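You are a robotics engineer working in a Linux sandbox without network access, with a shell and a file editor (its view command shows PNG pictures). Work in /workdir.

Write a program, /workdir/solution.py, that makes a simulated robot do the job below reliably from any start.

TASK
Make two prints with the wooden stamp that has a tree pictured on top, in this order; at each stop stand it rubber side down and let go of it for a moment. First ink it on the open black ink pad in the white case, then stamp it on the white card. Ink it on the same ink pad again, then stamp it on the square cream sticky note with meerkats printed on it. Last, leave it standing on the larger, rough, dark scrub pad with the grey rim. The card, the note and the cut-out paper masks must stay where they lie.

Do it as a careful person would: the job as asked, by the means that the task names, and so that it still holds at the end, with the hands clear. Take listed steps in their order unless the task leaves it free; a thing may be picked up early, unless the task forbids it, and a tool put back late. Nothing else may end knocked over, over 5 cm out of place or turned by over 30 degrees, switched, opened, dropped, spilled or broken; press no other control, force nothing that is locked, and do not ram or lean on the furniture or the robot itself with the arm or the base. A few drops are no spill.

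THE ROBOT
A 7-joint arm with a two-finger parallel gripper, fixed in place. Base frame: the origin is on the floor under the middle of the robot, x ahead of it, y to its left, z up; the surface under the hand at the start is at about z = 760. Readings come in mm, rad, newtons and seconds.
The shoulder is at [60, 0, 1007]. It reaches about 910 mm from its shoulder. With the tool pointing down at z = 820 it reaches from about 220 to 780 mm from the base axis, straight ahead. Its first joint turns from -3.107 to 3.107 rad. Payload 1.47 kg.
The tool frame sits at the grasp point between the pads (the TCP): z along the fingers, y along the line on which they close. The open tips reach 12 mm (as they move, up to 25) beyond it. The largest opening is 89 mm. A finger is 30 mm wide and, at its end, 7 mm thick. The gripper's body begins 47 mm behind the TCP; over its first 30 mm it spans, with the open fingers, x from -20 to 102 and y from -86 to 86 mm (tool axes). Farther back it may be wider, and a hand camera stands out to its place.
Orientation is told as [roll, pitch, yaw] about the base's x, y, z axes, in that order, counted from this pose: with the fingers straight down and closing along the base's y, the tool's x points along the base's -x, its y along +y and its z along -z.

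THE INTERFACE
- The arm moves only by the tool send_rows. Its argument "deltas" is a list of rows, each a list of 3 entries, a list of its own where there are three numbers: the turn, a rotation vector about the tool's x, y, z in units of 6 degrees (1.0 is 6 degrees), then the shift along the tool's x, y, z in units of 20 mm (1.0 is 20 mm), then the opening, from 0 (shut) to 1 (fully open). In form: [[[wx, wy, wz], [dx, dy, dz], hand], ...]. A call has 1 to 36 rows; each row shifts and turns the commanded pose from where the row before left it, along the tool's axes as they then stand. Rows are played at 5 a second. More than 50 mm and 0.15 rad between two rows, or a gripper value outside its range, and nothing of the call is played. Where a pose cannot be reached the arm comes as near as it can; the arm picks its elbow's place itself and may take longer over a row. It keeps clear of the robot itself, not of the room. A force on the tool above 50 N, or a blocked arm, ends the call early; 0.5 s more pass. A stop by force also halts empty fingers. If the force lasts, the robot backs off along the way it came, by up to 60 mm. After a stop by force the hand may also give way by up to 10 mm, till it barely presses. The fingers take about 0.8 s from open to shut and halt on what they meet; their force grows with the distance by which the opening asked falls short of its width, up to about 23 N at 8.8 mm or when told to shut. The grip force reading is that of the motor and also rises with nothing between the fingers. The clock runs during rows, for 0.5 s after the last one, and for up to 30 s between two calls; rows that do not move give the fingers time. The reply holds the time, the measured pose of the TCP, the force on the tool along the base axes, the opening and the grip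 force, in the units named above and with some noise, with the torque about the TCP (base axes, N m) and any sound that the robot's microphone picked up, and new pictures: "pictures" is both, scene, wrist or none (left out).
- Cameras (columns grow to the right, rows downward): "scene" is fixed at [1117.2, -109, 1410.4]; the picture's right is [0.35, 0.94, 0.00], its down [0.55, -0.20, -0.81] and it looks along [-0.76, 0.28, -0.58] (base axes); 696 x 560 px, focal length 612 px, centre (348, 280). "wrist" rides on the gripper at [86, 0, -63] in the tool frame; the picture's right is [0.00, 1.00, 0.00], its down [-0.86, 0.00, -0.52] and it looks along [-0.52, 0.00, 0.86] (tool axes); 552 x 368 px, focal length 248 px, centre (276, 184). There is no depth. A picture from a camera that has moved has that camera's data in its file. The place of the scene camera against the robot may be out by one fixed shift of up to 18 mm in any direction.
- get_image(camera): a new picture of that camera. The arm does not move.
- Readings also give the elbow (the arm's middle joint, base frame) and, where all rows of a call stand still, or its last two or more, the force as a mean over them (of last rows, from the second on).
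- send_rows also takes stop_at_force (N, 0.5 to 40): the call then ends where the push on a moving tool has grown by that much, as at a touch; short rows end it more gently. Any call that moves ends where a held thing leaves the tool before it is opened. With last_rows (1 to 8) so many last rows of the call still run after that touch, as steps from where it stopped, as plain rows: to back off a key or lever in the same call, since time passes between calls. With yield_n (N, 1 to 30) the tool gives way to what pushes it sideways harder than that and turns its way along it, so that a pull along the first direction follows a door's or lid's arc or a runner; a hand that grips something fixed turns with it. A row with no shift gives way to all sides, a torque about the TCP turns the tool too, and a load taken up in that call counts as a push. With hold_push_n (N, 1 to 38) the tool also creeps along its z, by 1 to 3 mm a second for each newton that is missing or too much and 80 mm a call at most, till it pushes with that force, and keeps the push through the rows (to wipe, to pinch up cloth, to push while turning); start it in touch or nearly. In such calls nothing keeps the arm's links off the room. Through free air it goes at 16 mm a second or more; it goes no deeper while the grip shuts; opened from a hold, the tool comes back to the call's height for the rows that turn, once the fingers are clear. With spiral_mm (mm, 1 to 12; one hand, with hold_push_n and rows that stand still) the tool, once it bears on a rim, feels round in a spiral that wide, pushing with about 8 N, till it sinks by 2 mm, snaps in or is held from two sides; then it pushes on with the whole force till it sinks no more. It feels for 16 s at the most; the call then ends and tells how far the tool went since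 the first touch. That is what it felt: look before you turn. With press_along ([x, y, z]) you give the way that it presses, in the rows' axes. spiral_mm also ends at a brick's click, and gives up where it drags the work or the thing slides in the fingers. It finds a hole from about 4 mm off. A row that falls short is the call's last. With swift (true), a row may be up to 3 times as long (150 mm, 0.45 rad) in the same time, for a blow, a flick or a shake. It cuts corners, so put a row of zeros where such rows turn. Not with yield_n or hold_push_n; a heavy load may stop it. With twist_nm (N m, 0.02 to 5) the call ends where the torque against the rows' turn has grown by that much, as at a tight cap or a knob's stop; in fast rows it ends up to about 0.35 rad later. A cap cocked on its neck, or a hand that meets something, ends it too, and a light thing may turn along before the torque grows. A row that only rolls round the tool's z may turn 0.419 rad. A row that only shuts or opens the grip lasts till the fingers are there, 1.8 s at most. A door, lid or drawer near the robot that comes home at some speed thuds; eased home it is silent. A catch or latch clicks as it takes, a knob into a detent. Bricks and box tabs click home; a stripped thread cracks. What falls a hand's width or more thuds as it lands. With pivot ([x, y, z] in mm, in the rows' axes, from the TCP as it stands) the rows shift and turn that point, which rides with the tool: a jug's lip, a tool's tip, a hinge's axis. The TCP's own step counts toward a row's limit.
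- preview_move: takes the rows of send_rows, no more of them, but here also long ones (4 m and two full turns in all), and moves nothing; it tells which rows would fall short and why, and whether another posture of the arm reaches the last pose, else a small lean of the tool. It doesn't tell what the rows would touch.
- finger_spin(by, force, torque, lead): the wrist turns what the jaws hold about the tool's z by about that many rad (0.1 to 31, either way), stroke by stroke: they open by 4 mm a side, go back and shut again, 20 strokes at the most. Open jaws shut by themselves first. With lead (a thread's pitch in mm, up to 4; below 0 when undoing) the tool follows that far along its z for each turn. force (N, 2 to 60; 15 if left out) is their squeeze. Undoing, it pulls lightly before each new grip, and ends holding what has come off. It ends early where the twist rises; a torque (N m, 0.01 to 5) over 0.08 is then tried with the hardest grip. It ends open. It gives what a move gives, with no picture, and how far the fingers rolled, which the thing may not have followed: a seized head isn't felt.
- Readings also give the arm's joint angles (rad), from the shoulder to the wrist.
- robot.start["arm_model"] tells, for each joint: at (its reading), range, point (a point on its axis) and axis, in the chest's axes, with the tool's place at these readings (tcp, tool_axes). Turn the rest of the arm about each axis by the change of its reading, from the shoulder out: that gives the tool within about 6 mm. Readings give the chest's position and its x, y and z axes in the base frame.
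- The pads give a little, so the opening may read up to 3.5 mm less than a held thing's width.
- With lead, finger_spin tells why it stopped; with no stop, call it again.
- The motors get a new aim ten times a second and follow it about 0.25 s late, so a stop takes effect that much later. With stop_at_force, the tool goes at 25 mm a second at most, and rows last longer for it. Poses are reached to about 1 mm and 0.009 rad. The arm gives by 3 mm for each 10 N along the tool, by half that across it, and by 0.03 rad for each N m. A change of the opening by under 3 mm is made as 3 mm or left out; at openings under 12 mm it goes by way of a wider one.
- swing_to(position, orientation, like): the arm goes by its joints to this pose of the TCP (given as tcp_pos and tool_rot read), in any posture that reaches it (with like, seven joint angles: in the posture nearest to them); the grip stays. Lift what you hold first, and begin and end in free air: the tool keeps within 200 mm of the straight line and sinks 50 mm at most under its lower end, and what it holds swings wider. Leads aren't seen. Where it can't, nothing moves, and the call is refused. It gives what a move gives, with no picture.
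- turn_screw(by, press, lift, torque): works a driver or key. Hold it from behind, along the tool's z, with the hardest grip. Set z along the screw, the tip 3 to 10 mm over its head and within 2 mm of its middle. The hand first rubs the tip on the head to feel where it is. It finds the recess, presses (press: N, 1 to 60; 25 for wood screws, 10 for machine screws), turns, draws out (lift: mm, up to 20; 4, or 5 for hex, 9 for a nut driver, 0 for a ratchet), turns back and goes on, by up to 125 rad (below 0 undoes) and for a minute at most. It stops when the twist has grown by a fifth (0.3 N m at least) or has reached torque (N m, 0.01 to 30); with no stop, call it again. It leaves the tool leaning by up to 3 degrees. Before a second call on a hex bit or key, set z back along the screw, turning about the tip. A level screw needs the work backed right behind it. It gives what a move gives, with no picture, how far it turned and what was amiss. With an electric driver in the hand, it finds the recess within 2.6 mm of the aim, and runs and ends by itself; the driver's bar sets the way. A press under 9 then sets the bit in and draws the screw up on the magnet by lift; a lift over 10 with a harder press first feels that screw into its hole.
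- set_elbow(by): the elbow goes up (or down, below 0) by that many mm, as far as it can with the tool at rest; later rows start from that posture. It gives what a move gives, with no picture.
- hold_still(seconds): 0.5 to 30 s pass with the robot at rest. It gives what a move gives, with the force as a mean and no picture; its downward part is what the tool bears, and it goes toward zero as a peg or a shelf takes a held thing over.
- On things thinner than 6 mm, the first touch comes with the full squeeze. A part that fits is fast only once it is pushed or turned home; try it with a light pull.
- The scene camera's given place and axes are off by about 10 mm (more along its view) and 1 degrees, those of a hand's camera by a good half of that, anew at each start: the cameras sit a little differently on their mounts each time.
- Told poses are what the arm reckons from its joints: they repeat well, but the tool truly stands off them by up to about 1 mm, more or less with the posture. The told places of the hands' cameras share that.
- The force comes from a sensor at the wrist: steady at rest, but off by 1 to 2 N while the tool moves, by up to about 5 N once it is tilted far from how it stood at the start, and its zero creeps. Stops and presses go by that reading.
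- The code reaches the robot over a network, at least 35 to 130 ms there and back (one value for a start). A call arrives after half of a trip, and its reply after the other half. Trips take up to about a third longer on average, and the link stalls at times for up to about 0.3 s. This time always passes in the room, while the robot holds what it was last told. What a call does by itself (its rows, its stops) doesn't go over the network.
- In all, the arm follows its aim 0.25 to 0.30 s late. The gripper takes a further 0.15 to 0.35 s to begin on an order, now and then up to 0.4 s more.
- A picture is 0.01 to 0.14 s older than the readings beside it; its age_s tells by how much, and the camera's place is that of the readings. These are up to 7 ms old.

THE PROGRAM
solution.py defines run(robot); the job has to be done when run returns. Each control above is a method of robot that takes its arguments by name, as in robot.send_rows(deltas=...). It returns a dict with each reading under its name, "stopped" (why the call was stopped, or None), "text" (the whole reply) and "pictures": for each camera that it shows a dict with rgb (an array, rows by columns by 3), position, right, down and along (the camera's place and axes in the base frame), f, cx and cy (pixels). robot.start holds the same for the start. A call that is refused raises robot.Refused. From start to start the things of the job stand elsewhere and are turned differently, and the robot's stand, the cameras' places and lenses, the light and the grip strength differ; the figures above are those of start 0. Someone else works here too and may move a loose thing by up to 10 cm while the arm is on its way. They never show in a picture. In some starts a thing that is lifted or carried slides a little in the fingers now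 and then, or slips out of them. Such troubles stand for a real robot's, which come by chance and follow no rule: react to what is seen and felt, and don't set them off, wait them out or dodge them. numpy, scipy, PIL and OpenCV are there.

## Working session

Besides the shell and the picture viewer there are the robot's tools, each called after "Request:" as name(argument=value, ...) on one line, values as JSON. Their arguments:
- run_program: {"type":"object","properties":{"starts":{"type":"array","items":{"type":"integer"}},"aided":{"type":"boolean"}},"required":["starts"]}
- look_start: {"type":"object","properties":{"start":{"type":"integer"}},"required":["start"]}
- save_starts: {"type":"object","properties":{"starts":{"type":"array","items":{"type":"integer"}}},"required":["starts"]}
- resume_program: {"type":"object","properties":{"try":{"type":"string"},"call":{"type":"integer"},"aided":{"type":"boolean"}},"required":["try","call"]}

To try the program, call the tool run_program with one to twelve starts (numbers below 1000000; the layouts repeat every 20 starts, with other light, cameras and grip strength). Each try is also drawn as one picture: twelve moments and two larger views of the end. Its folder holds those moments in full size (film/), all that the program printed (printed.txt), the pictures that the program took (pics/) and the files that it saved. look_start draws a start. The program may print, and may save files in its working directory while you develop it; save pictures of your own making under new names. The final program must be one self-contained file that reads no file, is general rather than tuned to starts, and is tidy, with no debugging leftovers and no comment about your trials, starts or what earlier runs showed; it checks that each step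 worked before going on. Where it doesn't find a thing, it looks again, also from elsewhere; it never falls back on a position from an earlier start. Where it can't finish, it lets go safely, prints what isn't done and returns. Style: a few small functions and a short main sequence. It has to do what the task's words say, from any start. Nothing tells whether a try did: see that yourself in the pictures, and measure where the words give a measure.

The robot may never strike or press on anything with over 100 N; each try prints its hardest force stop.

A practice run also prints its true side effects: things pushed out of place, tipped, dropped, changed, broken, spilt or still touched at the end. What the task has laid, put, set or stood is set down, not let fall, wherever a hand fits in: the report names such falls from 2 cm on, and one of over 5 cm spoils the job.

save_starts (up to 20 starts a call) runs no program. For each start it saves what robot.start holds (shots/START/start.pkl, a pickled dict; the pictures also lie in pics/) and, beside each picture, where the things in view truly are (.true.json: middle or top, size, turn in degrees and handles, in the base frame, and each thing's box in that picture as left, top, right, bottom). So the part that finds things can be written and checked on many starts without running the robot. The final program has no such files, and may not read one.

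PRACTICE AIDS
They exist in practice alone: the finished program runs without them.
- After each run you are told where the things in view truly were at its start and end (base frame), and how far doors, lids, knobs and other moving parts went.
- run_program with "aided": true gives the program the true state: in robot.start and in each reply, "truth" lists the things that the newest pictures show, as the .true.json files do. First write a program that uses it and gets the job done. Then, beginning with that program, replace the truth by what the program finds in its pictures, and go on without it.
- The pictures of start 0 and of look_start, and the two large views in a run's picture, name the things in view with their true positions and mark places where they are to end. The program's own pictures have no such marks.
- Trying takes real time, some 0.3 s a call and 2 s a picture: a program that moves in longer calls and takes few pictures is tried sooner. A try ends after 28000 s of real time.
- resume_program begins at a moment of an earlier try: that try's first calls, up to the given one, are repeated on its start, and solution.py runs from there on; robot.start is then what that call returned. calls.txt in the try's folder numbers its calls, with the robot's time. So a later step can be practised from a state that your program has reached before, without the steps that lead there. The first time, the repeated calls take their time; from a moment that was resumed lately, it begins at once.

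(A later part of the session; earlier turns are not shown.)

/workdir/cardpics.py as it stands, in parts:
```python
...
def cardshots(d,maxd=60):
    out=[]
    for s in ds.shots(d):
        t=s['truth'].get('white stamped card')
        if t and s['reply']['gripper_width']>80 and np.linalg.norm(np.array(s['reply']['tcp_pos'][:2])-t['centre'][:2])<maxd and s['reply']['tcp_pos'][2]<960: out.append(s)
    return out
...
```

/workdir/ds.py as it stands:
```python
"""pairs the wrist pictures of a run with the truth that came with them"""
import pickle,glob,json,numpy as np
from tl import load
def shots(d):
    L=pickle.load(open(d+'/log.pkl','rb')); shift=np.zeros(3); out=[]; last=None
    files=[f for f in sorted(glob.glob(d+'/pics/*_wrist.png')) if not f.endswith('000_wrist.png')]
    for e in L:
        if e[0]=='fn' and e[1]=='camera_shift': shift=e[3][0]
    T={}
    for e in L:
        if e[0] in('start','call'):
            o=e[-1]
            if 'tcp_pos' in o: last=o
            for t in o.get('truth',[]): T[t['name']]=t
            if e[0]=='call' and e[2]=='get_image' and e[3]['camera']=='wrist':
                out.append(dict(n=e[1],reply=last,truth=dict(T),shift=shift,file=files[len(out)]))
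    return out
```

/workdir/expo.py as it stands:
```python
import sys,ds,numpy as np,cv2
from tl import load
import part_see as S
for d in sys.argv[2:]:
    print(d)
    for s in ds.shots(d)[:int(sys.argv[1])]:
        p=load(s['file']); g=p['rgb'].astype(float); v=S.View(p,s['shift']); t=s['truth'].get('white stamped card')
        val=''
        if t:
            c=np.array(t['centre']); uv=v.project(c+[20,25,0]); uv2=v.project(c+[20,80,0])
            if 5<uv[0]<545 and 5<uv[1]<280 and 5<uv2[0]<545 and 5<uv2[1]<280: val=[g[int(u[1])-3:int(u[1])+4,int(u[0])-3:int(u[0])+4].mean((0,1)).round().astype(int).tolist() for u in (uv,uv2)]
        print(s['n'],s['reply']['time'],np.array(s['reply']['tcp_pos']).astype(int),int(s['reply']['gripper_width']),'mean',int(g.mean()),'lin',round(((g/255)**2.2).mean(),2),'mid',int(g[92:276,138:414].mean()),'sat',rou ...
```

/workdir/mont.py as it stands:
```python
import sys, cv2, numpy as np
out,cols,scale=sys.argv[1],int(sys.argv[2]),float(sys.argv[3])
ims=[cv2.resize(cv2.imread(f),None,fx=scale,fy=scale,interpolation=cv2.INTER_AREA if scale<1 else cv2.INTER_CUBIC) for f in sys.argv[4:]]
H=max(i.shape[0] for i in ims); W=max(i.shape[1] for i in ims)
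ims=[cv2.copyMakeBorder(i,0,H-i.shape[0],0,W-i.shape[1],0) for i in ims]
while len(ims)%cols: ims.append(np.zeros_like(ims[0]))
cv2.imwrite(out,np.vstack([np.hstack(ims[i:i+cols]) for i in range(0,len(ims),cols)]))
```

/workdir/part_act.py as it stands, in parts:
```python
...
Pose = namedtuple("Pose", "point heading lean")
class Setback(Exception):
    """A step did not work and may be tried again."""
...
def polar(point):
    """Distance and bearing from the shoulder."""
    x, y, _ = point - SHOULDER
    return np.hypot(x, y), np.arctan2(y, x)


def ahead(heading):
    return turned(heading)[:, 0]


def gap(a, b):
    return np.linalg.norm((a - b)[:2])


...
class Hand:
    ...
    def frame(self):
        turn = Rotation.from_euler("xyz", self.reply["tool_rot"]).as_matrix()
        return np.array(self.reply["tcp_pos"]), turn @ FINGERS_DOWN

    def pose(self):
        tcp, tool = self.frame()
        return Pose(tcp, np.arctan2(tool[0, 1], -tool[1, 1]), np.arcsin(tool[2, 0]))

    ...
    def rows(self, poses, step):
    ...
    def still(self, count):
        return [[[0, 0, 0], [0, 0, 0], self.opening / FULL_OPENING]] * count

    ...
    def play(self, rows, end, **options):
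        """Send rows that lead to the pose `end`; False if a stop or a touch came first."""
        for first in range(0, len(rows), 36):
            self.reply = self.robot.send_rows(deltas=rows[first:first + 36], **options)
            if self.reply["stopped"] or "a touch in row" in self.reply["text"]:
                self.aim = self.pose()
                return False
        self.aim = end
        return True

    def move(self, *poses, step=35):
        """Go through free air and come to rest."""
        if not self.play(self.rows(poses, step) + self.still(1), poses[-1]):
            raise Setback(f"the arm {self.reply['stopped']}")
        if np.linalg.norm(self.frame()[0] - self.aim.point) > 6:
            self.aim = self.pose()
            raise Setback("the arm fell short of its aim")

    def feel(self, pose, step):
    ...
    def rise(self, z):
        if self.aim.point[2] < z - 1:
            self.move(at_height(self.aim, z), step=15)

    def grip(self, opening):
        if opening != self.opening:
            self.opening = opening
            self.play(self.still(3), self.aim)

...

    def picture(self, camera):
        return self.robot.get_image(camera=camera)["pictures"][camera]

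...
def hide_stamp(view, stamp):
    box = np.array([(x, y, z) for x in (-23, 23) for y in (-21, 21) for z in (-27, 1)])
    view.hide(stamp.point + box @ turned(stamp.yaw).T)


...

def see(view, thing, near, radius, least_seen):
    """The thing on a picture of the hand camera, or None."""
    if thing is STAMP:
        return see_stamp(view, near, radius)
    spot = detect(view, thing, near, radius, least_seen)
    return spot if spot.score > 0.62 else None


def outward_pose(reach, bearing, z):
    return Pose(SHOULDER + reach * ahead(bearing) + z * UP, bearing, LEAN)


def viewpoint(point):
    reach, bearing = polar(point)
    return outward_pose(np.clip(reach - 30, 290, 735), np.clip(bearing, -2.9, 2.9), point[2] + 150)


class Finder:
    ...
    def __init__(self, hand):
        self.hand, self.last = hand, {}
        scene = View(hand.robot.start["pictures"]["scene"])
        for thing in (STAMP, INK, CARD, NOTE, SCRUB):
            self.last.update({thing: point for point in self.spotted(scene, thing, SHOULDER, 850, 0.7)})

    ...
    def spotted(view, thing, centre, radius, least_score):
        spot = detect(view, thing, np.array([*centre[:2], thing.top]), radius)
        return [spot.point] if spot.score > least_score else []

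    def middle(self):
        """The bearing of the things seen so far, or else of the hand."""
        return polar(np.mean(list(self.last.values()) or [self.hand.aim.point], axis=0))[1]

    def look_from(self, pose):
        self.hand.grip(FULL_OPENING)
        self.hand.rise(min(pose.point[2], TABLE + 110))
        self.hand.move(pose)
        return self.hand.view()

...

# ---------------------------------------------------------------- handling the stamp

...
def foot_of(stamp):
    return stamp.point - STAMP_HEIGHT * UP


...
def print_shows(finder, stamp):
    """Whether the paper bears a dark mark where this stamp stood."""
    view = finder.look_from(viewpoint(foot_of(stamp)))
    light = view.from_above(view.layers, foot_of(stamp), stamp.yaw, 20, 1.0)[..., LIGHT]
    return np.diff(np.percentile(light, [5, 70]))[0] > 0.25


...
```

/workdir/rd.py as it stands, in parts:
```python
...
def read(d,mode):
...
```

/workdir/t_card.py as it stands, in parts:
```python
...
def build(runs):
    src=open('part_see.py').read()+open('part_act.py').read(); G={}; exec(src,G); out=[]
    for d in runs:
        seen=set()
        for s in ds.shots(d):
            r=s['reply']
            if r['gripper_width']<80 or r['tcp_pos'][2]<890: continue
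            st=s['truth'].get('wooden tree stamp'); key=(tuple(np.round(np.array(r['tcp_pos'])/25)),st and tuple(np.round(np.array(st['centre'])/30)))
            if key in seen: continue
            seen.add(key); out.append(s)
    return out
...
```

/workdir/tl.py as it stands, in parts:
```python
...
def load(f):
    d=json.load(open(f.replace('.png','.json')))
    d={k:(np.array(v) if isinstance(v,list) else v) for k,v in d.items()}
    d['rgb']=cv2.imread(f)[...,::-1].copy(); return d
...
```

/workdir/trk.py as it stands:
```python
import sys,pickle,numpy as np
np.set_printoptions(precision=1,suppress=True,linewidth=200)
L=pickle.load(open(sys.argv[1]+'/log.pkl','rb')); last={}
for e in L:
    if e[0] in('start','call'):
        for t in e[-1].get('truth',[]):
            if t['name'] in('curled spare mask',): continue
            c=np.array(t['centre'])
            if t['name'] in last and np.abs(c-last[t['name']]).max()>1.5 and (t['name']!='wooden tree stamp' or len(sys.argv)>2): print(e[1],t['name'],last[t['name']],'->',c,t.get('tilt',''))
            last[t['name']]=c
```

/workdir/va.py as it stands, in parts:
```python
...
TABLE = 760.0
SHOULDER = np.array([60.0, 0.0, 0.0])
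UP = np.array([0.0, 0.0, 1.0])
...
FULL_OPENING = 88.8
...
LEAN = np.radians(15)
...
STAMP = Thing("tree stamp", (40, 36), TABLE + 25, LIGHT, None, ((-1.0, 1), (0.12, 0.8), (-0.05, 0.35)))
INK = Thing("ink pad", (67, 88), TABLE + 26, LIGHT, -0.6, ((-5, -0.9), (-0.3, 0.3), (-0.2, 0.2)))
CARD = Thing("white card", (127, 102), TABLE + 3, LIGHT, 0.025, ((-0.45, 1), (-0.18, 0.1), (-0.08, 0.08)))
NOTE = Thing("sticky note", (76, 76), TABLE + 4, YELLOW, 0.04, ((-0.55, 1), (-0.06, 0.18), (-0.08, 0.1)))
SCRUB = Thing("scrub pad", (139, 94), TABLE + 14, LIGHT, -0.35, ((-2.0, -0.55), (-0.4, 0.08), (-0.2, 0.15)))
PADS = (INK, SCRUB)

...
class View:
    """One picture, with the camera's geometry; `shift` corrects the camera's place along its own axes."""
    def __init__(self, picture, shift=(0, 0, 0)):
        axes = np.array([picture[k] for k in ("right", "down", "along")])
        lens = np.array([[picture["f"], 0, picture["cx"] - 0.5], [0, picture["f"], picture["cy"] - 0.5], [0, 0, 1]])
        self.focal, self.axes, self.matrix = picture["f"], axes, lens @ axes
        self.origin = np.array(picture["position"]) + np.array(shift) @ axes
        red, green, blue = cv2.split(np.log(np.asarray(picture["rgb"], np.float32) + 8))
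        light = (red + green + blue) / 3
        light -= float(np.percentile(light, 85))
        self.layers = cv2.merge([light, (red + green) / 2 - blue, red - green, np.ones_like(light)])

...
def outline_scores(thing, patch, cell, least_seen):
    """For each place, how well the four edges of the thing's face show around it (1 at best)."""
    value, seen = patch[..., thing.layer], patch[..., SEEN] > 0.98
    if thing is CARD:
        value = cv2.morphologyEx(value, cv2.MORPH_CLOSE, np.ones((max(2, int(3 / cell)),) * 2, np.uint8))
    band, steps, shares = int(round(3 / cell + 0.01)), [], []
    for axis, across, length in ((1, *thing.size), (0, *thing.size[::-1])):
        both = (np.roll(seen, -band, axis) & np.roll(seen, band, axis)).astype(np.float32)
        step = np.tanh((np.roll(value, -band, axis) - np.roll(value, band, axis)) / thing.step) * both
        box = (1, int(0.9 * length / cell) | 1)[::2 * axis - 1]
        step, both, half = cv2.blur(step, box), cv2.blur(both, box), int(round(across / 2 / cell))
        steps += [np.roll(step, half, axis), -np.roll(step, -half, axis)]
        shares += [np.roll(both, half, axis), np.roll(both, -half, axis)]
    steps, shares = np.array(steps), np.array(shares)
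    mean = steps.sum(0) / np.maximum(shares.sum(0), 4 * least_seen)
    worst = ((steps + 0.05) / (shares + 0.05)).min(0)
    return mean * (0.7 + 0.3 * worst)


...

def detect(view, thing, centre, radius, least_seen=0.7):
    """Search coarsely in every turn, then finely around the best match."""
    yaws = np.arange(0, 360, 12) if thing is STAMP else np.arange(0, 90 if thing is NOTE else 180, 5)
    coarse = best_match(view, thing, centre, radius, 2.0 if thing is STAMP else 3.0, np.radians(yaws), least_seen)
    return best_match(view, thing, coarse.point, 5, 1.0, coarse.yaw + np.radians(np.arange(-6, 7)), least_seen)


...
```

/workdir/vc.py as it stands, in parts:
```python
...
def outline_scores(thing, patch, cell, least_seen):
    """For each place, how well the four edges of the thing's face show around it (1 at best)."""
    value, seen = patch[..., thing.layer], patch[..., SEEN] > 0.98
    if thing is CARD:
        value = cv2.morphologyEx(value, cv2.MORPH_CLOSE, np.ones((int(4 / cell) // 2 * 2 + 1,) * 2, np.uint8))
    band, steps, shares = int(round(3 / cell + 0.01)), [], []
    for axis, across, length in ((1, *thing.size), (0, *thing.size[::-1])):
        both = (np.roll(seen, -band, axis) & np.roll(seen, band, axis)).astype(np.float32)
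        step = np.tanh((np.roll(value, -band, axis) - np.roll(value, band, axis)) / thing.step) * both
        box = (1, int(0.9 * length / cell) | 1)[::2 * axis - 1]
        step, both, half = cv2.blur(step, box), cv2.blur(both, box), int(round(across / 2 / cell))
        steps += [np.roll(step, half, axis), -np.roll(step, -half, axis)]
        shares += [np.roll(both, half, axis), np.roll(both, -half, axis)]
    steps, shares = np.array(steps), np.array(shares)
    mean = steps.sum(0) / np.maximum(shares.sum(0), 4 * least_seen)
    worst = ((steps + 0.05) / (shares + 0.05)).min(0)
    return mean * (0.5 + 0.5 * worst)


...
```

```bash
cd /workdir && python3 - <<'E'
import pickle,numpy as np
np.set_printoptions(precision=1,suppress=True,linewidth=200)
L=pickle.load(open('runs/011_start5/log.pkl','rb')); o=None
for e in L:
    if e[0]=='call': o=e
    if e[0]=='aim' and np.linalg.norm(e[1][0]-e[2][0])>4:
        print(o[1],e[1][0],e[2][0],np.degrees(e[1][1:]),np.degrees(e[2][1:]),np.array(o[-1]['joint angles']),[l for l in o[-1]['text'].split('\n') if 'short' in l or 'row' in l])
print([(j['range']) for j in L[0][1]['arm_model']['joints']] if 'joints' in L[0][1]['arm_model'] else L[0][1]['arm_model'])
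E
```

```text
39 [757.4 191.6 833.8] [757.6 190.9 838.2] [15.2 15. ] [15.2 15.2] [ 0.2  0.8  0.   1.3 -0.   0.8  0. ] []
40 [757.4 191.6 832.3] [758.  191.  838.2] [15.2 15. ] [15.1 15.3] [ 0.2  0.8  0.   1.3 -0.   0.8  0. ] []
41 [757.4 191.6 830.8] [758.4 191.1 838.2] [15.2 15. ] [15.1 15.3] [ 0.2  0.8  0.   1.3 -0.   0.8  0. ] []
102 [ 459.4 -550.3 1000. ] [ 458.4 -549.3  996.2] [-54.  15.] [-54.3  14.6] [-0.4  0.6 -0.7  1.3  0.5  1.1 -0.2] []
120 [758.7 192.  833.9] [759.  192.1 838.3] [15. 15.] [15.  15.3] [ 0.5  0.9 -0.3  1.3  0.3  0.8 -0.1] []
121 [758.7 192.  832.4] [759.3 192.1 838.3] [15. 15.] [15.  15.3] [ 0.5  0.9 -0.3  1.3  0.3  0.8 -0.1] []
151 [ 459.4 -550.3 1000. ] [ 460.9 -551.   991.4] [-54.  15.] [-54.2  14.3] [-0.4  0.7 -0.8  1.3  0.6  1.1 -0.3] []
170 [757.2 192.7 834. ] [757.8 193.  838.2] [15.6 15.2] [15.7 15.4] [ 0.5  0.9 -0.4  1.3  0.4  0.8 -0.2] []
171 [757.2 192.7 832.5] [757.8 192.8 838.2] [15.6 15.2] [15.6 15.6] [ 0.5  0.9 -0.4  1.3  0.4  0.8 -0.2] []
196 [-131.   652.6 1000. ] [-129.6  654.3  996.6] [106.3  15. ] [106.4  14.7] [ 1.8  0.5  0.1  1.3 -0.1  1.   0. ] []
201 [ 458.6 -550.9 1000. ] [ 457.6 -549.3  996. ] [-54.1  15. ] [-54.1  15. ] [-0.4  0.7 -0.9  1.3  0.6  1.1 -0.3] []
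203 [ 323.8 -364.6 1000. ] [ 323.9 -363.1  996.1] [-54.1  15. ] [-54.4  14.9] [ 0.1 -0.5 -0.9  2.3 -0.5  0.9  0.4] []
225 [ 570.5 -376.1  913. ] [ 570.  -374.7  908.2] [-36.4  15. ] [-36.4  14.6] [ 0.1  0.6 -0.9  1.7  0.7  0.9 -0.4] []
228 [-131.   652.6 1000. ] [-125.5  658.3  999.8] [106.3  15. ] [105.7  15.1] [ 1.9  0.5 -0.1  1.3  0.1  1.  -0. ] []
235 [747.9 188.4 853.6] [749.4 192.2 852.3] [15.3 15. ] [15.5 15.2] [ 0.6  0.8 -0.5  1.3  0.5  0.8 -0.2] []
237 [747.9 188.4 853.6] [749.3 192.3 852.7] [15.3 15. ] [15.5 15.2] [ 0.6  0.8 -0.5  1.3  0.5  0.8 -0.2] []
239 [759.1 191.7 845. ] [760.8 195.4 844.3] [15.3 15. ] [15.5 15.3] [ 0.6  0.9 -0.5  1.2  0.5  0.8 -0.2] []
243 [760.9 195.  833.7] [761.1 195.  838. ] [15.5 15.2] [15.5 15.5] [ 0.6  0.9 -0.5  1.2  0.5  0.8 -0.3] []
244 [760.9 195.  832.2] [761.6 195.3 838.6] [15.5 15.2] [15.5 15.5] [ 0.6  0.9 -0.5  1.2  0.5  0.8 -0.3] []
274 [ 458.6 -550.9 1000. ] [ 457.1 -549.5  995.4] [-54.1  15. ] [-54.3  14.5] [-0.3  0.7 -1.   1.3  0.7  1.2 -0.3] []
290 [ 334.3  622.2 1000. ] [ 338.5  625.6 1003.4] [66.2 15. ] [65.9 15.3] [ 1.6  0.7 -0.7  1.3  0.5  1.1 -0.2] []
305 [759.1 191.2 833.8] [759.5 191.3 838.2] [15.4 14.8] [15.4 15.1] [ 0.7  1.  -0.8  1.2  0.8  0.9 -0.4] []
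306 [759.1 191.2 832.3] [759.6 191.3 838.1] [15.4 14.8] [15.4 15.1] [ 0.7  1.  -0.8  1.2  0.8  0.9 -0.4] []
333 [-131.   652.6 1000. ] [403.6 506.8 953.7] [106.3  15. ] [56.2 15.7] [ 3.1 -1.1 -1.5  1.7 -1.2  1.3  0.7] ['out of reach, approached as far as the arm can: row 14 (row 14: joint 1 at its end (1 is at the shoulder); short by 12.0 mm and 0.017 rad)']
350 [ 719.8 -164.5 1000. ] [ 718.1 -164.5  996.3] [-14.  15.] [-14.   14.7] [ 0.3  0.7 -0.8  1.3  0.6  1.1 -0.3] []
357 [-131.1  652.6 1000. ] [-127.4  657.8 1005. ] [106.3  15. ] [105.8  15. ] [ 1.9  0.5 -0.1  1.3  0.1  1.1 -0. ] []
{'at': [0.82746, -0.46269, 0.00262, 2.37312, 0.00122, 1.23098, -2.31169], 'range': [[-3.05433, 3.05433], [-2.02458, 2.05949], [-3.05433, 3.05433], [-0.05236, 3.15905], [-3.05433, 3.05433], [-1.65806, 3.10669], [-3.05433, 3.05433]], 'point': [[60.0, 0.0, 0.0], [60.0, 0.0, 0.0], [-28.5, -96.3, 262.2], [3.2, -61.6, 285.6], [238.6, 195.7, 244.6], [238.6, 195.7, 244.6], [290.0, 251.7, 147.6]], 'axis': [[0.0, 0.0, 1.0], [-0.7363, 0.6767, 0.0], [-0.3021, -0.3287, 0.8948], [-0.7378, 0.675, -0.0011], [0.6368, 0.6954, -0.3331], [-0.7375, 0.6753, -0.0001], [0.0001, 0.0001, -1.0]], 'slides': [False, False, False, False, False, False, False], 'tcp': [290.0, 251.7, -2.2], 'tool_axes': [[-1.0, 0.0006, -0.0001], [0.0006, 1.0, 0.0001], [0.0001, 0.0001, -1.0]]}
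```

```bash
cd /workdir && rm -f va.py vb.py vc.py vd.py _t.py && python3 - <<'E'
s=open('part_see.py').read()
s=s.replace("mean * (0.7 + 0.3 * worst)","mean * (0.5 + 0.5 * worst)")
s=s.replace('''        red, green, blue = cv2.split(''','''        self.glare = np.mean(np.min(picture["rgb"], axis=2) > 250)
        red, green, blue = cv2.split(''')
s=s.replace("def detect(view, thing, centre, radius, least_seen=0.7):","def detect(view, thing, centre, radius, least_seen=0.8):")
open('part_see.py','w').write(s)
s=open('part_act.py').read()
def rep(a,b):
    global s
    assert a in s,a
    s=s.replace(a,b)
rep('''            if self.reply["stopped"] or "a touch in row" in self.reply["text"]:
''','''            if self.reply["stopped"] or any(news in self.reply["text"] for news in ("a touch in row", "out of reach")):
''')
rep('''False if a stop or a touch came first.''','''False if they ended early.''')
rep('''        if not self.play(self.rows(poses, step) + self.still(1), poses[-1]):
            raise Setback(f"the arm {self.reply['stopped']}")
        if np.linalg.norm(self.frame()[0] - self.aim.point) > 6:
            self.aim = self.pose()
            raise Setback("the arm fell short of its aim")
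''','''        if not self.play(self.rows(poses, step) + self.still(1), poses[-1]):
            raise Setback(f"the arm {self.reply['stopped'] or 'fell short of its aim'}")
        if np.linalg.norm(self.frame()[0] - self.aim.point) > 2.5:
            self.play(self.still(2), self.aim)
''')
rep('''    def picture(self, camera):''','''    def raise_elbow(self):
        """Bring the elbow back up if it has wandered to one side."""
        side = np.cross(UP, ahead(polar(self.aim.point)[1]))
        if abs((self.reply["elbow"] - SHOULDER) @ side) > 80:
            self.reply = self.robot.set_elbow(by=150)

    def picture(self, camera):''')
rep('''def see(view, thing, near, radius, least_seen):''','''def see(view, thing, near, radius, least_seen=0.8):''')
rep("spot.score > 0.62","spot.score > 0.64")
rep('''def viewpoint(point):
    reach, bearing = polar(point)
    return outward_pose(np.clip(reach - 30, 290, 735), np.clip(bearing, -2.9, 2.9), point[2] + 150)
''','''def viewpoint(point, height=150):
    reach, bearing = polar(point)
    return outward_pose(np.clip(reach - 30, 290, 735), bearing, point[2] + height)
''')
rep('''    return Pose(SHOULDER + reach * ahead(bearing) + z * UP, bearing, LEAN)
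''','''    bearing = np.clip(bearing, -2.3, 2.3)
    return Pose(SHOULDER + reach * ahead(bearing) + z * UP, bearing, LEAN)
''')
rep("SHOULDER, 850, 0.7)})","SHOULDER, 850, 0.6)})")
a=s.index("    def look_from(self, pose):"); b=s.index("# ---------------------------------------------------------------- handling the stamp")
s=s[:a]+'''    def look_from(self, pose, thing):
        """A view from this pose. White on white needs a picture without glare, and the exposure varies."""
        hand = self.hand
        hand.grip(FULL_OPENING)
        hand.rise(min(pose.point[2], TABLE + 110))
        hand.play(hand.rows([pose], 35) + hand.still(3), pose)
        hand.raise_elbow()
        views = [hand.view()]
        while thing in PAPERS and views[-1].glare > 0.06 and len(views) < 10:
            hand.play(hand.still(1), hand.aim)
            views.append(hand.view())
        return min(views, key=lambda view: view.glare)

    def guesses(self, thing):
        """Places worth a close look: the last one, what the fixed camera sees, what a sweep of the table shows."""
        if thing in self.last:
            yield self.last[thing]
        yield from self.spotted(View(self.hand.picture("scene")), thing, SHOULDER, 850, 0.6)
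        for bearing in self.middle() + np.array([0, 0.7, -0.7, 1.4, -1.4]):
            for reach in (680, 450):
                view = self.look_from(outward_pose(reach, bearing, TABLE + 240), thing)
                yield from self.spotted(view, thing, self.hand.aim.point, 350, 0.5)

    def find(self, thing, stamp=None):
        """Where the thing is now, from a close look straight at it; `stamp` may hide a part of it."""
        for point in self.guesses(thing):
            for height in (150, 150, 110):
                view = self.look_from(viewpoint(point, height), thing)
                if stamp:
                    hide_stamp(view, stamp)
                spot = see(view, thing, point, 130)
                if spot and gap(spot.point, point) < 45:
                    self.last[thing] = spot.point
                    return spot
                point = spot.point if spot else point
        raise Setback(f"the {thing.name} is not to be seen")


'''+s[b:]
rep("finder.look_from(viewpoint(foot_of(stamp)))","finder.look_from(viewpoint(foot_of(stamp)), STAMP)")
open('part_act.py','w').write(s)
s=open('part_see.py').read()
rep("PADS = (INK, SCRUB)","PADS, PAPERS = (INK, SCRUB), (CARD, NOTE)")
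open('part_see.py','w').write(s)
E
cat part_see.py part_act.py part_dev.py > solution.py && python3 -c "import solution"
```

```text
(no output)
```

Request:
run_program(starts=[5,56,42,6,7,8], aided=true)

```text
start 5: the program ran to its end; ended at 350 s after 335 calls; force stops 0; side effects: none; picture: runs/015_start5/film.png
truly, at the start (base frame, mm): wooden tree stamp middle [340.0, -138.0, 772.0], turned 145.0 degrees; black ink pad middle [743.0, 188.0, 777.0], turned -84.0 degrees; white stamped card middle [609.0, 406.0, 763.0], its own corners [[558.0, 469.0, 763.0], [558.0, 342.0, 763.0], [660.0, 342.0, 763.0], [660.0, 469.0, 763.0]], 100% lying open; stamped sticky note middle [588.0, 257.0, 765.0], its own corners [[550.0, 295.0, 763.0], [550.0, 219.0, 763.0], [626.0, 220.0, 768.0], [625.0, 296.0, 768.0]], 100% lying open; stamp scrub pad middle [438.0, 334.0, 767.0], turned 85.0 degrees; curled spare mask middle [560.0, 155.0, 764.0], its own corners [[545.0, 189.0, 763.0], [546.0, 121.0, 763.0], [584.0, 143.0, 767.0], [587.0, 154.0, 767.0]], 100% lying open; flat meerkat mask middle [574.0, 369.0, 764.0], its own corners [[559.0, 403.0, 764.0], [559.0, 335.0, 763.0], [598.0, 357.0, 764.0], [601.0, 368.0, 764.0]], 100% lying open; curled spare mask middle [631.0, 181.0, 764.0], its own corners [[624.0, 218.0, 764.0], [608.0, 153.0, 764.0], [653.0, 164.0, 766.0], [658.0, 174.0, 766.0]], 100% lying open
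truly, at the end (base frame, mm): wooden tree stamp middle [441.0, 335.0, 787.0], turned -94.0 degrees; black ink pad middle [744.0, 189.0, 777.0], turned -84.0 degrees; white stamped card middle [608.0, 407.0, 763.0], its own corners [[556.0, 469.0, 763.0], [559.0, 342.0, 763.0], [661.0, 345.0, 763.0], [657.0, 472.0, 763.0]], 100% lying open; stamped sticky note middle [588.0, 257.0, 763.0], its own corners [[550.0, 295.0, 763.0], [551.0, 219.0, 763.0], [626.0, 220.0, 763.0], [626.0, 296.0, 763.0]], 100% lying open; stamp scrub pad middle [438.0, 334.0, 767.0], turned 86.0 degrees; flat meerkat mask middle [574.0, 369.0, 764.0], its own corners [[559.0, 403.0, 764.0], [560.0, 336.0, 763.0], [599.0, 358.0, 764.0], [601.0, 369.0, 764.0]], 100% lying open; curled spare mask middle [560.0, 155.0, 764.0], its own corners [[545.0, 189.0, 763.0], [547.0, 121.0, 763.0], [584.0, 143.0, 767.0], [587.0, 154.0, 767.0]], 100% lying open; curled spare mask middle [631.0, 181.0, 764.0], its own corners [[624.0, 218.0, 764.0], [609.0, 153.0, 764.0], [653.0, 164.0, 766.0], [658.0, 174.0, 766.0]], 100% lying open; grid paper pad middle [667.0, 330.0, 761.0], turned -90.0 degrees; meerkat stamp middle [742.0, 445.0, 783.0], turned -87.0 degrees; large acrylic block middle [748.0, 439.0, 771.0], turned -86.0 degrees; ink pad lid middle [744.0, 189.0, 767.0], turned -84.0 degrees
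truly, parts that move: lid of the red ink pad turns from 0 (shut) to 170 (open) degrees: -0 at the start, -0 to -0 on the way, -0 at the end; lid of the blue ink pad turns from 0 (shut) to 170 (open) degrees: -0 at the start, -0 to -0 on the way, -0 at the end; lid of the green ink pad turns from 0 (shut) to 170 (open) degrees: -0 at the start, -0 to -0 on the way, -0 at the end
Both prints are made, and the stamp stands on the scrub pad.

start 56: the program ran to its end; ended at 295 s after 224 calls; force stops 0; side effects: none; picture: runs/015_start56/film.png
truly, at the start (base frame, mm): wooden tree stamp middle [496.0, 99.0, 772.0], turned -84.0 degrees; black ink pad middle [693.0, 238.0, 777.0], turned -84.0 degrees; white stamped card middle [559.0, 455.0, 763.0], its own corners [[508.0, 519.0, 763.0], [508.0, 392.0, 763.0], [610.0, 392.0, 763.0], [610.0, 519.0, 763.0]], 100% lying open; stamped sticky note middle [538.0, 307.0, 765.0], its own corners [[500.0, 345.0, 763.0], [501.0, 269.0, 763.0], [576.0, 269.0, 768.0], [575.0, 345.0, 768.0]], 100% lying open; stamp scrub pad middle [272.0, 376.0, 767.0], turned -81.0 degrees; curled spare mask middle [510.0, 205.0, 764.0], its own corners [[495.0, 239.0, 763.0], [496.0, 171.0, 763.0], [534.0, 193.0, 767.0], [537.0, 204.0, 767.0]], 100% lying open; flat meerkat mask middle [524.0, 419.0, 764.0], its own corners [[510.0, 453.0, 764.0], [510.0, 385.0, 763.0], [549.0, 407.0, 764.0], [551.0, 418.0, 764.0]], 100% lying open
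truly, at the end (base frame, mm): wooden tree stamp middle [272.0, 378.0, 787.0], turned 9.0 degrees; black ink pad middle [693.0, 238.0, 777.0], turned -84.0 degrees; white stamped card middle [559.0, 455.0, 763.0], its own corners [[507.0, 518.0, 763.0], [509.0, 391.0, 763.0], [610.0, 392.0, 763.0], [608.0, 519.0, 763.0]], 100% lying open; stamped sticky note middle [538.0, 307.0, 763.0], its own corners [[500.0, 345.0, 763.0], [501.0, 269.0, 763.0], [576.0, 269.0, 763.0], [576.0, 345.0, 763.0]], 100% lying open; stamp scrub pad middle [272.0, 376.0, 767.0], turned -81.0 degrees; flat meerkat mask middle [524.0, 418.0, 764.0], its own corners [[509.0, 452.0, 764.0], [510.0, 385.0, 763.0], [549.0, 407.0, 764.0], [551.0, 418.0, 764.0]], 100% lying open; curled spare mask middle [510.0, 205.0, 764.0], its own corners [[495.0, 239.0, 763.0], [497.0, 171.0, 763.0], [535.0, 193.0, 767.0], [537.0, 204.0, 767.0]], 100% lying open; curled spare mask middle [581.0, 231.0, 764.0], its own corners [[574.0, 268.0, 764.0], [559.0, 203.0, 764.0], [603.0, 214.0, 766.0], [608.0, 224.0, 766.0]], 100% lying open; grid paper pad middle [617.0, 379.0, 761.0], turned -90.0 degrees
truly, parts that move: lid of the red ink pad turns from 0 (shut) to 170 (open) degrees: -0 at the start, -0 to -0 on the way, -0 at the end; lid of the blue ink pad turns from 0 (shut) to 170 (open) degrees: -0 at the start, -0 to -0 on the way, -0 at the end
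Both prints are made, and the stamp stands on the scrub pad.

start 42: the program ran to its end; ended at 833 s after 432 calls; force stops 0; side effects: none; picture: runs/015_start42/film.png
truly, at the start (base frame, mm): wooden tree stamp middle [361.0, 148.0, 772.0], turned -77.0 degrees; black ink pad middle [743.0, 238.0, 777.0], turned -84.0 degrees; white stamped card middle [609.0, 455.0, 763.0], its own corners [[558.0, 519.0, 763.0], [558.0, 392.0, 763.0], [660.0, 392.0, 763.0], [660.0, 519.0, 763.0]], 100% lying open; stamped sticky note middle [588.0, 307.0, 765.0], its own corners [[550.0, 345.0, 763.0], [551.0, 269.0, 763.0], [626.0, 269.0, 768.0], [625.0, 345.0, 768.0]], 100% lying open; stamp scrub pad middle [428.0, 483.0, 767.0], turned 17.0 degrees
truly, at the end (base frame, mm): wooden tree stamp middle [749.0, 239.0, 798.0], turned -84.0 degrees; black ink pad middle [743.0, 239.0, 777.0], turned -84.0 degrees; white stamped card middle [609.0, 455.0, 763.0], its own corners [[558.0, 519.0, 763.0], [558.0, 392.0, 763.0], [660.0, 392.0, 763.0], [660.0, 519.0, 763.0]], 100% lying open; stamped sticky note middle [588.0, 307.0, 765.0], its own corners [[550.0, 345.0, 763.0], [551.0, 269.0, 763.0], [626.0, 269.0, 768.0], [625.0, 345.0, 768.0]], 100% lying open; stamp scrub pad middle [428.0, 483.0, 767.0], turned 17.0 degrees; pink card middle [565.0, -345.0, 760.0], its own corners [[526.0, -294.0, 760.0], [530.0, -399.0, 760.0], [604.0, -396.0, 760.0], [600.0, -291.0, 760.0]], 100% lying open; blue card middle [560.0, -200.0, 760.0], its own corners [[527.0, -145.0, 760.0], [519.0, -250.0, 760.0], [593.0, -255.0, 760.0], [601.0, -150.0, 760.0]], 100% lying open; cream card middle [565.0, -60.0, 760.0], its own corners [[525.0, -10.0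, 760.0], [531.0, -114.0, 760.0], [605.0, -111.0, 760.0], [599.0, -6.0, 760.0]], 100% lying open
truly, parts that move: lid of the red ink pad turns from 0 (shut) to 170 (open) degrees: -0 at the start, -0 to -0 on the way, -0 at the end; lid of the blue ink pad turns from 0 (shut) to 170 (open) degrees: -0 at the start, -0 to -0 on the way, -0 at the end; lid of the green ink pad turns from 0 (shut) to 170 (open) degrees: -0 at the start, -0 to -0 on the way, -0 at the end
On the way to the ink pad: the stamp is no longer under the hand.
On the way to the white card: the white card is not to be seen.
On the way to the white card: the white card is not to be seen.
On the way to the white card: the white card is not to be seen.
On the way to the white card: the white card is not to be seen.
On the way to the white card: the white card is not to be seen.
On the way to the white card: the white card is not to be seen.
On the way to the white card: the white card is not to be seen.
On the way to the white card: the white card is not to be seen.
On the way to the white card: the white card is not to be seen.
On the way to the white card: the white card is not to be seen.
Stopped: no print could be made on the white card. Not done: the print on the card, the print on the note, the stamp's place on the scrub pad.

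start 6: the program ran to its end; ended at 114 s after 82 calls; force stops 0; side effects: none; picture: runs/015_start6/film.png
truly, at the start (base frame, mm): wooden tree stamp middle [270.0, 61.0, 772.0], turned 78.0 degrees; black ink pad middle [693.0, 238.0, 777.0], turned -84.0 degrees; white stamped card middle [559.0, 455.0, 763.0], its own corners [[508.0, 519.0, 763.0], [508.0, 392.0, 763.0], [610.0, 392.0, 763.0], [610.0, 519.0, 763.0]], 100% lying open; stamped sticky note middle [538.0, 307.0, 765.0], its own corners [[500.0, 345.0, 763.0], [501.0, 269.0, 763.0], [576.0, 269.0, 768.0], [575.0, 345.0, 768.0]], 100% lying open; stamp scrub pad middle [347.0, 256.0, 767.0], turned -180.0 degrees
truly, at the end (base frame, mm): wooden tree stamp middle [270.0, 61.0, 772.0], turned 78.0 degrees; black ink pad middle [693.0, 238.0, 777.0], turned -84.0 degrees; white stamped card middle [559.0, 455.0, 763.0], its own corners [[508.0, 519.0, 763.0], [508.0, 392.0, 763.0], [610.0, 392.0, 763.0], [610.0, 519.0, 763.0]], 100% lying open; stamped sticky note middle [538.0, 307.0, 765.0], its own corners [[500.0, 345.0, 763.0], [501.0, 269.0, 763.0], [576.0, 269.0, 768.0], [575.0, 345.0, 768.0]], 100% lying open; stamp scrub pad middle [347.0, 256.0, 767.0], turned -180.0 degrees; ink pad lid middle [693.0, 238.0, 767.0], turned -84.0 degrees; curled spare mask middle [581.0, 231.0, 764.0], its own corners [[574.0, 268.0, 764.0], [558.0, 203.0, 764.0], [603.0, 214.0, 766.0], [608.0, 224.0, 766.0]], 100% lying open; curled spare mask middle [510.0, 205.0, 764.0], its own corners [[495.0, 239.0, 763.0], [496.0, 171.0, 763.0], [534.0, 193.0, 767.0], [537.0, 204.0, 767.0]], 100% lying open; grid paper pad middle [617.0, 379.0, 761.0], turned -90.0 degrees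; grass cling stamp middle [876.0, 340.0, 762.0], turned -84.0 degrees; flat meerkat mask middle [524.0, 419.0, 764.0], its own corners [[510.0, 453.0, 764.0], [510.0, 385.0, 763.0], [549.0, 407.0, 764.0], [551.0, 418.0, 764.0]], 100% lying open; meerkat stamp middle [692.0, 494.0, 783.0], turned -87.0 degrees; large acrylic block middle [698.0, 489.0, 771.0], turned -86.0 degrees; lid of the red ink pad middle [647.0, -50.0, 777.0], turned to -0.0 degrees (shut 0.0, open 170.0); red ink pad middle [650.0, -50.0, 767.0], turned -90.0 degrees; wooden sun stamp middle [825.0, -20.0, 772.0], turned -86.0 degrees
truly, parts that move: lid of the red ink pad turns from 0 (shut) to 170 (open) degrees: -0 at the start, -0 to -0 on the way, -0 at the end
On the way to the ink pad: the fingers met something beside the stamp.
On the way to the ink pad: the fingers met something beside the stamp.
On the way to the ink pad: the fingers met something beside the stamp.
On the way to the ink pad: the fingers met something beside the stamp.
On the way to the ink pad: the fingers met something beside the stamp.
Stopped: the stamp could not be stood on the ink pad. Not done: the print on the card, the print on the note, the stamp's place on the scrub pad.

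start 7: the program ran to its end; ended at 289 s after 213 calls; force stops 0; side effects: none; picture: runs/015_start7/film.png
truly, at the start (base frame, mm): wooden tree stamp middle [408.0, 126.0, 772.0], turned 59.0 degrees; black ink pad middle [693.0, 238.0, 777.0], turned -84.0 degrees; white stamped card middle [559.0, 455.0, 763.0], its own corners [[508.0, 519.0, 763.0], [508.0, 392.0, 763.0], [610.0, 392.0, 763.0], [610.0, 519.0, 763.0]], 100% lying open; stamped sticky note middle [538.0, 307.0, 765.0], its own corners [[500.0, 345.0, 763.0], [501.0, 269.0, 763.0], [576.0, 269.0, 768.0], [575.0, 345.0, 768.0]], 100% lying open; stamp scrub pad middle [321.0, 367.0, 767.0], turned -61.0 degrees; cream card middle [515.0, -60.0, 760.0], its own corners [[475.0, -10.0, 760.0], [481.0, -114.0, 760.0], [555.0, -111.0, 760.0], [549.0, -6.0, 760.0]], 100% lying open; blue card middle [510.0, -200.0, 760.0], its own corners [[477.0, -145.0, 760.0], [469.0, -250.0, 760.0], [543.0, -255.0, 760.0], [551.0, -150.0, 760.0]], 100% lying open; lid of the red ink pad middle [647.0, -50.0, 777.0], turned to -0.0 degrees (shut 0.0, open 170.0); red ink pad middle [650.0, -50.0, 767.0], turned -90.0 degrees; curled spare mask middle [510.0, 205.0, 764.0], its own corners [[495.0, 239.0, 763.0], [496.0, 171.0, 763.0], [534.0, 193.0, 767.0], [537.0, 204.0, 767.0]], 100% lying open; lid of the blue ink pad middle [647.0, -200.0, 777.0], turned to -0.0 degrees (shut 0.0, open 170.0); blue ink pad middle [650.0, -200.0, 767.0], turned -90.0 degrees; curled spare mask middle [581.0, 231.0, 764.0], its own corners [[574.0, 268.0, 764.0], [558.0, 203.0, 764.0], [603.0, 214.0, 766.0], [608.0, 224.0, 766.0]], 100% lying open; pink card middle [515.0, -345.0, 760.0], its own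 corners [[476.0, -294.0, 760.0], [480.0, -399.0, 760.0], [554.0, -396.0, 760.0], [550.0, -291.0, 760.0]], 100% lying open
truly, at the end (base frame, mm): wooden tree stamp middle [322.0, 371.0, 787.0], turned 30.0 degrees; black ink pad middle [693.0, 238.0, 777.0], turned -84.0 degrees; white stamped card middle [560.0, 455.0, 763.0], its own corners [[508.0, 518.0, 763.0], [509.0, 391.0, 763.0], [611.0, 391.0, 763.0], [610.0, 518.0, 763.0]], 100% lying open; stamped sticky note middle [538.0, 307.0, 763.0], its own corners [[500.0, 345.0, 763.0], [501.0, 269.0, 763.0], [576.0, 269.0, 763.0], [576.0, 345.0, 763.0]], 100% lying open; stamp scrub pad middle [321.0, 367.0, 767.0], turned -61.0 degrees; flat meerkat mask middle [524.0, 418.0, 764.0], its own corners [[510.0, 452.0, 764.0], [510.0, 384.0, 763.0], [549.0, 406.0, 764.0], [552.0, 417.0, 764.0]], 100% lying open; curled spare mask middle [510.0, 205.0, 764.0], its own corners [[495.0, 239.0, 763.0], [497.0, 171.0, 763.0], [535.0, 193.0, 767.0], [537.0, 204.0, 767.0]], 100% lying open; curled spare mask middle [581.0, 231.0, 764.0], its own corners [[574.0, 268.0, 764.0], [559.0, 203.0, 764.0], [603.0, 214.0, 766.0], [608.0, 224.0, 766.0]], 100% lying open; grid paper pad middle [617.0, 379.0, 761.0], turned -90.0 degrees; ink pad lid middle [694.0, 238.0, 767.0], turned -84.0 degrees; meerkat stamp middle [692.0, 494.0, 783.0], turned -87.0 degrees; large acrylic block middle [699.0, 489.0, 771.0], turned -86.0 degrees
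truly, parts that move: lid of the red ink pad turns from 0 (shut) to 170 (open) degrees: -0 at the start, -0 to -0 on the way, -0 at the end; lid of the blue ink pad turns from 0 (shut) to 170 (open) degrees: -0 at the start, -0 to -0 on the way, -0 at the end
Both prints are made, and the stamp stands on the scrub pad.

start 8: the program ran to its end; ended at 312 s after 230 calls; force stops 0; side effects: none; picture: runs/015_start8/film.png
truly, at the start (base frame, mm): wooden tree stamp middle [431.0, 168.0, 772.0], turned 151.0 degrees; black ink pad middle [693.0, 238.0, 777.0], turned -84.0 degrees; white stamped card middle [559.0, 455.0, 763.0], its own corners [[508.0, 519.0, 763.0], [508.0, 392.0, 763.0], [610.0, 392.0, 763.0], [610.0, 519.0, 763.0]], 100% lying open; stamped sticky note middle [538.0, 307.0, 765.0], its own corners [[500.0, 345.0, 763.0], [501.0, 269.0, 763.0], [576.0, 269.0, 768.0], [575.0, 345.0, 768.0]], 100% lying open; stamp scrub pad middle [369.0, 487.0, 767.0], turned 34.0 degrees; flat meerkat mask middle [524.0, 419.0, 764.0], its own corners [[510.0, 453.0, 764.0], [510.0, 385.0, 763.0], [549.0, 407.0, 764.0], [551.0, 418.0, 764.0]], 100% lying open; curled spare mask middle [510.0, 205.0, 764.0], its own corners [[495.0, 239.0, 763.0], [496.0, 171.0, 763.0], [534.0, 193.0, 767.0], [537.0, 204.0, 767.0]], 100% lying open
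truly, at the end (base frame, mm): wooden tree stamp middle [363.0, 482.0, 787.0], turned 34.0 degrees; black ink pad middle [693.0, 239.0, 777.0], turned -84.0 degrees; white stamped card middle [559.0, 456.0, 763.0], its own corners [[507.0, 519.0, 763.0], [509.0, 392.0, 763.0], [610.0, 393.0, 763.0], [608.0, 520.0, 763.0]], 100% lying open; stamped sticky note middle [538.0, 307.0, 763.0], its own corners [[500.0, 345.0, 763.0], [501.0, 269.0, 763.0], [576.0, 269.0, 763.0], [576.0, 345.0, 763.0]], 100% lying open; stamp scrub pad middle [369.0, 487.0, 767.0], turned 34.0 degrees; flat meerkat mask middle [524.0, 419.0, 764.0], its own corners [[509.0, 453.0, 764.0], [510.0, 385.0, 763.0], [549.0, 407.0, 764.0], [551.0, 418.0, 764.0]], 100% lying open; grid paper pad middle [617.0, 379.0, 761.0], turned -90.0 degrees; curled spare mask middle [510.0, 205.0, 764.0], its own corners [[495.0, 239.0, 763.0], [496.0, 171.0, 763.0], [534.0, 193.0, 767.0], [537.0, 204.0, 767.0]], 100% lying open; curled spare mask middle [581.0, 231.0, 764.0], its own corners [[574.0, 268.0, 764.0], [559.0, 203.0, 764.0], [603.0, 214.0, 766.0], [608.0, 224.0, 766.0]], 100% lying open; meerkat stamp middle [692.0, 494.0, 783.0], turned -87.0 degrees; large acrylic block middle [698.0, 489.0, 771.0], turned -86.0 degrees; ink pad lid middle [693.0, 238.0, 767.0], turned -84.0 degrees
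truly, parts that move: lid of the red ink pad turns from 0 (shut) to 170 (open) degrees: -0 at the start, -0 to -0 on the way, -0 at the end; lid of the blue ink pad turns from 0 (shut) to 170 (open) degrees: -0 at the start, -0 to -0 on the way, -0 at the end
Both prints are made, and the stamp stands on the scrub pad.
```

```bash
cd /workdir && python3 sm.py runs/015_start{5,56,7,8} | cut -c1-330; python3 rd.py cjfa runs/015_start6 | sed -n '7,34p' | cut -c1-190; python3 trk.py runs/015_start42 1 | head -4; python3 expo.py 60 runs/015_start42 | sed -n '14,60p' | cut -c1-110 | awk 'NR%3==1'
```

```text
015_start5
  shift [ -1.8   1.2 -16.5] 0.44
   ink 0.97/5 0.96/4 0.98/5 0.98/5 0.97/4 0.97/5 0.98/5 | card 0.60/2 0.57/2 0.75/2 0.36/83 0.75/2 | note 0.86/2 0.87/2 | scrub 0.97/3 0.96/5 0.98/3 0.98/3
   press [(8.1, 0.9), (6.6, 2.3), (7.0, 1.1), (6.9, 2.4)] release z 788T 769 788T 769 776T []
015_start56
  shift [-1.  -7.2  0.5] 0.48
   ink 0.98/3 0.96/4 0.98/3 0.98/4 0.97/4 0.98/4 0.98/4 | card 0.76/3 0.76/2 | note 0.87/1 0.88/0 | scrub 0.97/1 0.96/6 0.98/1 0.97/2
   press [(7.7, 0.4), (7.1, 2.3), (8.5, 0.4), (8.3, 2.2)] release z 788T 767 788T 769 776T []
015_start7
  shift [ 0.5 -4.2 -9.5] 0.44
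   ink 0.98/6 0.97/5 0.98/6 0.98/6 0.97/5 0.98/7 0.98/7 | card 0.77/5 0.77/5 0.77/5 | note 0.89/4 0.90/4 | scrub 0.96/3 0.97/3 0.97/3 0.97/3
   press [(7.5, 1.3), (8.8, 3.7), (7.1, 0.7), (7.1, 2.6)] release z 788T 767 788T 768 776T []
015_start8
  shift [ 8.  -0.2  1. ] 0.47
   ink 0.97/4 0.96/4 0.97/5 0.97/5 0.96/4 0.98/5 0.98/5 | card 0.72/2 0.73/1 | note 0.85/1 0.86/1 | scrub 0.96/2 0.97/9 0.97/14 0.96/2 0.96/2
   press [(8.5, 1.0), (6.3, 2.7), (8.0, 1.3), (7.7, 1.4)] release z 788T 768 788T 768 776T []
   camera_shift (array([1.2, 2.8, 8. ]), np.float32(0.44517335))
3 send_ 13 t 11.1 [343.3  62.1 934.9] F [ 0.2  0.2 -0.2] w 88.8  [ 0.1 -0.9  0.1  2.9  0.1  0.8 -0.1]
      err [ 0.   0.  -0.1] [0.2 0.1]
  4 fit_stamp tree stamp 0.97 at [270.  60. 783.] err [-0.3 -0.7 -2.2] 1.0 0
5 send_ 14 t 14.9 [677.9 201.4 935.5] F [-0.1  0.1 -0.3] w 88.8  [ 0.2  0.5  0.2  1.6 -0.1  0.8  0.1]
      err [ 0.3  0.6 -0.5] [0.1 0.1]
  6 detect ink pad 0.98 at [696. 238. 786.] err [2.7 0.2 0. ] 1.0 0
   stands_on np.False_
  grip [268.9  56.3 793.1] [79. 15.]
10 send_ 3 t 17.0 [677.8 201.4 935.6] F [-0.1  0.  -0.2] w 58.1  [ 0.2  0.5  0.2  1.6 -0.1  0.8  0.1]
      err [ 0.2  0.6 -0.4] [0.1 0.1]
11 send_ 14 t 20.5 [269.7  56.2 829.8] F [ 0.2 -0.4 -0.3] w 58.1  [ 0.1 -0.8 -0.   3.1  0.4  0.8 -1.6]
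      err [ 0.8 -0.1 -1.3] [-0.1  0. ]
  12 fit_stamp tree stamp 0.96 at [270.  61. 784.] err [ 0.4  0.2 -1.3] 1.1 0
13 send_ 2 t 21.9 [270.2  56.6 818.4] F [ 0.1 -0.1 -0.3] w 58.1  [ 0.1 -0.8  0.   3.2  0.4  0.7 -1.6]
      err [ 0.6 -0.6 -0.7] [-0.2  0. ]
14 send_ 4 t 23.0 [270.1  56.7 813.8] F [-0.1  0.  -0.2] w 58.1  [ 0.  -0.7  0.1  3.2  0.5  0.7 -1.6]
      err [0. 0. 0.] [0. 0.]
15 send_ 4 t 24.4 [269.9  56.9 869.9] F [ 0.2  0.1 -0.1] w 58.1  [-0.  -1.   0.1  3.1  0.4  1.  -1.6]
      err [-0.2  0.2 -0.1] [-0.1  0. ]
16 send_ 3 t 26.3 [269.9  56.9 869.8] F [ 0.1  0.  -0.3] w 88.8  [-0.  -1.   0.1  3.1  0.4  1.  -1.6]
      err [-0.2  0.2 -0.2] [-0.1  0. ]
17 send_ 13 t 29.5 [339.7  76.  934.4] F [ 0.   0.2 -0.3] w 88.8  [-0.3 -1.   0.5  2.9  0.6  1.  -0.5]
      err [-0.3  0.4 -0.6] [0.4 0. ]
18 set_e 0 t 30.9 [339.7  76.1 934.2] F [ 0.   0.1 -0.2] w 88.8  [ 0.1 -0.9  0.2  2.9  0.2  0.9 -0.2]
  19 fit_stamp tree stamp 0.97 at [270.  60. 783.] err [-0.5 -0.9 -2.3] 1.0 0
20 send_ 14 t 34.6 [667.  229.7 935.1] F [-0.3  0.1 -0.1] w 88.8  [ 0.1  0.5  0.3  1.6 -0.2  0.8  0.1]
      err [-0.6  2.  -0.9] [0.3 0.1]
10 wooden tree stamp [361. 148. 772.] -> [356.  76. 772.] 0
11 wooden tree stamp [356.  76. 772.] -> [355.  62. 772.] 0
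28 wooden tree stamp [355.  62. 773.] -> [355.  61. 815.] 1
30 wooden tree stamp [355.  61. 815.] -> [693. 233. 815.] 1
44 65.9 [718 229 935] 88 mean 160 lin 0.42 mid 170 sat 0.0 
63 91.1 [661 316 999] 88 mean 155 lin 0.39 mid 177 sat 0.0 [[232, 213, 210], [215, 197, 194]]
69 101.8 [229 416 997] 88 mean 120 lin 0.26 mid 123 sat 0.0 
76 122.3 [-150  646  997] 88 mean 123 lin 0.24 mid 119 sat 0.0 
83 141.4 [ 335 -356  999] 88 mean 142 lin 0.36 mid 165 sat 0.0 
91 154.7 [586 437 912] 88 mean 161 lin 0.43 mid 187 sat 0.0 [[235, 216, 212], [218, 200, 198]]
97 161.3 [458 209 999] 88 mean 176 lin 0.53 mid 207 sat 0.06 
103 169.8 [229 416 999] 88 mean 136 lin 0.34 mid 141 sat 0.02 
110 190.3 [-149  646  999] 88 mean 132 lin 0.28 mid 129 sat 0.0 
117 210.7 [ 336 -356  997] 88 mean 146 lin 0.37 mid 169 sat 0.0 
125 223.2 [744 238 851] 57 mean 166 lin 0.45 mid 153 sat 0.0 
143 247.4 [457 209 999] 88 mean 183 lin 0.58 mid 216 sat 0.08 
149 256.0 [230 418 999] 88 mean 125 lin 0.28 mid 128 sat 0.0 
156 278.2 [-146  650 1000] 88 mean 120 lin 0.23 mid 116 sat 0.0 
163 297.2 [ 331 -355  994] 88 mean 136 lin 0.32 mid 158 sat 0.0 
171 311.0 [459 210 998] 88 mean 167 lin 0.48 mid 195 sat 0.0 
```

```bash
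cd /workdir && python3 - <<'E'
import ds,cardpics,numpy as np,os
from tl import load
c=cardpics.cardshots('runs/015_start42',90); print(len(c))
a=ds.shots('runs/015_start42')
g=[(round((load(s['file'])['rgb'].min(2)>250).mean(),2),s['file']) for s in a if s['reply']['tcp_pos'][2]>990 and np.linalg.norm(np.array(s['reply']['tcp_pos'][:2])-[609,455])<200]
print(len(g),sorted(g)[:2],sorted(g)[-1:])
s6=ds.shots('runs/015_start6')
os.system(f"python3 mont.py v/a.png 2 1.2 {sorted(g)[0][1]} runs/015_start42/pics/000_scene.png {s6[3]['file']} runs/015_start6/pics/000_scene.png")
E
```

```text
9
10 [(np.float64(0.0), 'runs/015_start42/pics/077_wrist.png'), (np.float64(0.0), 'runs/015_start42/pics/110_wrist.png')] [(np.float64(0.0), 'runs/015_start42/pics/447_wrist.png')]
```

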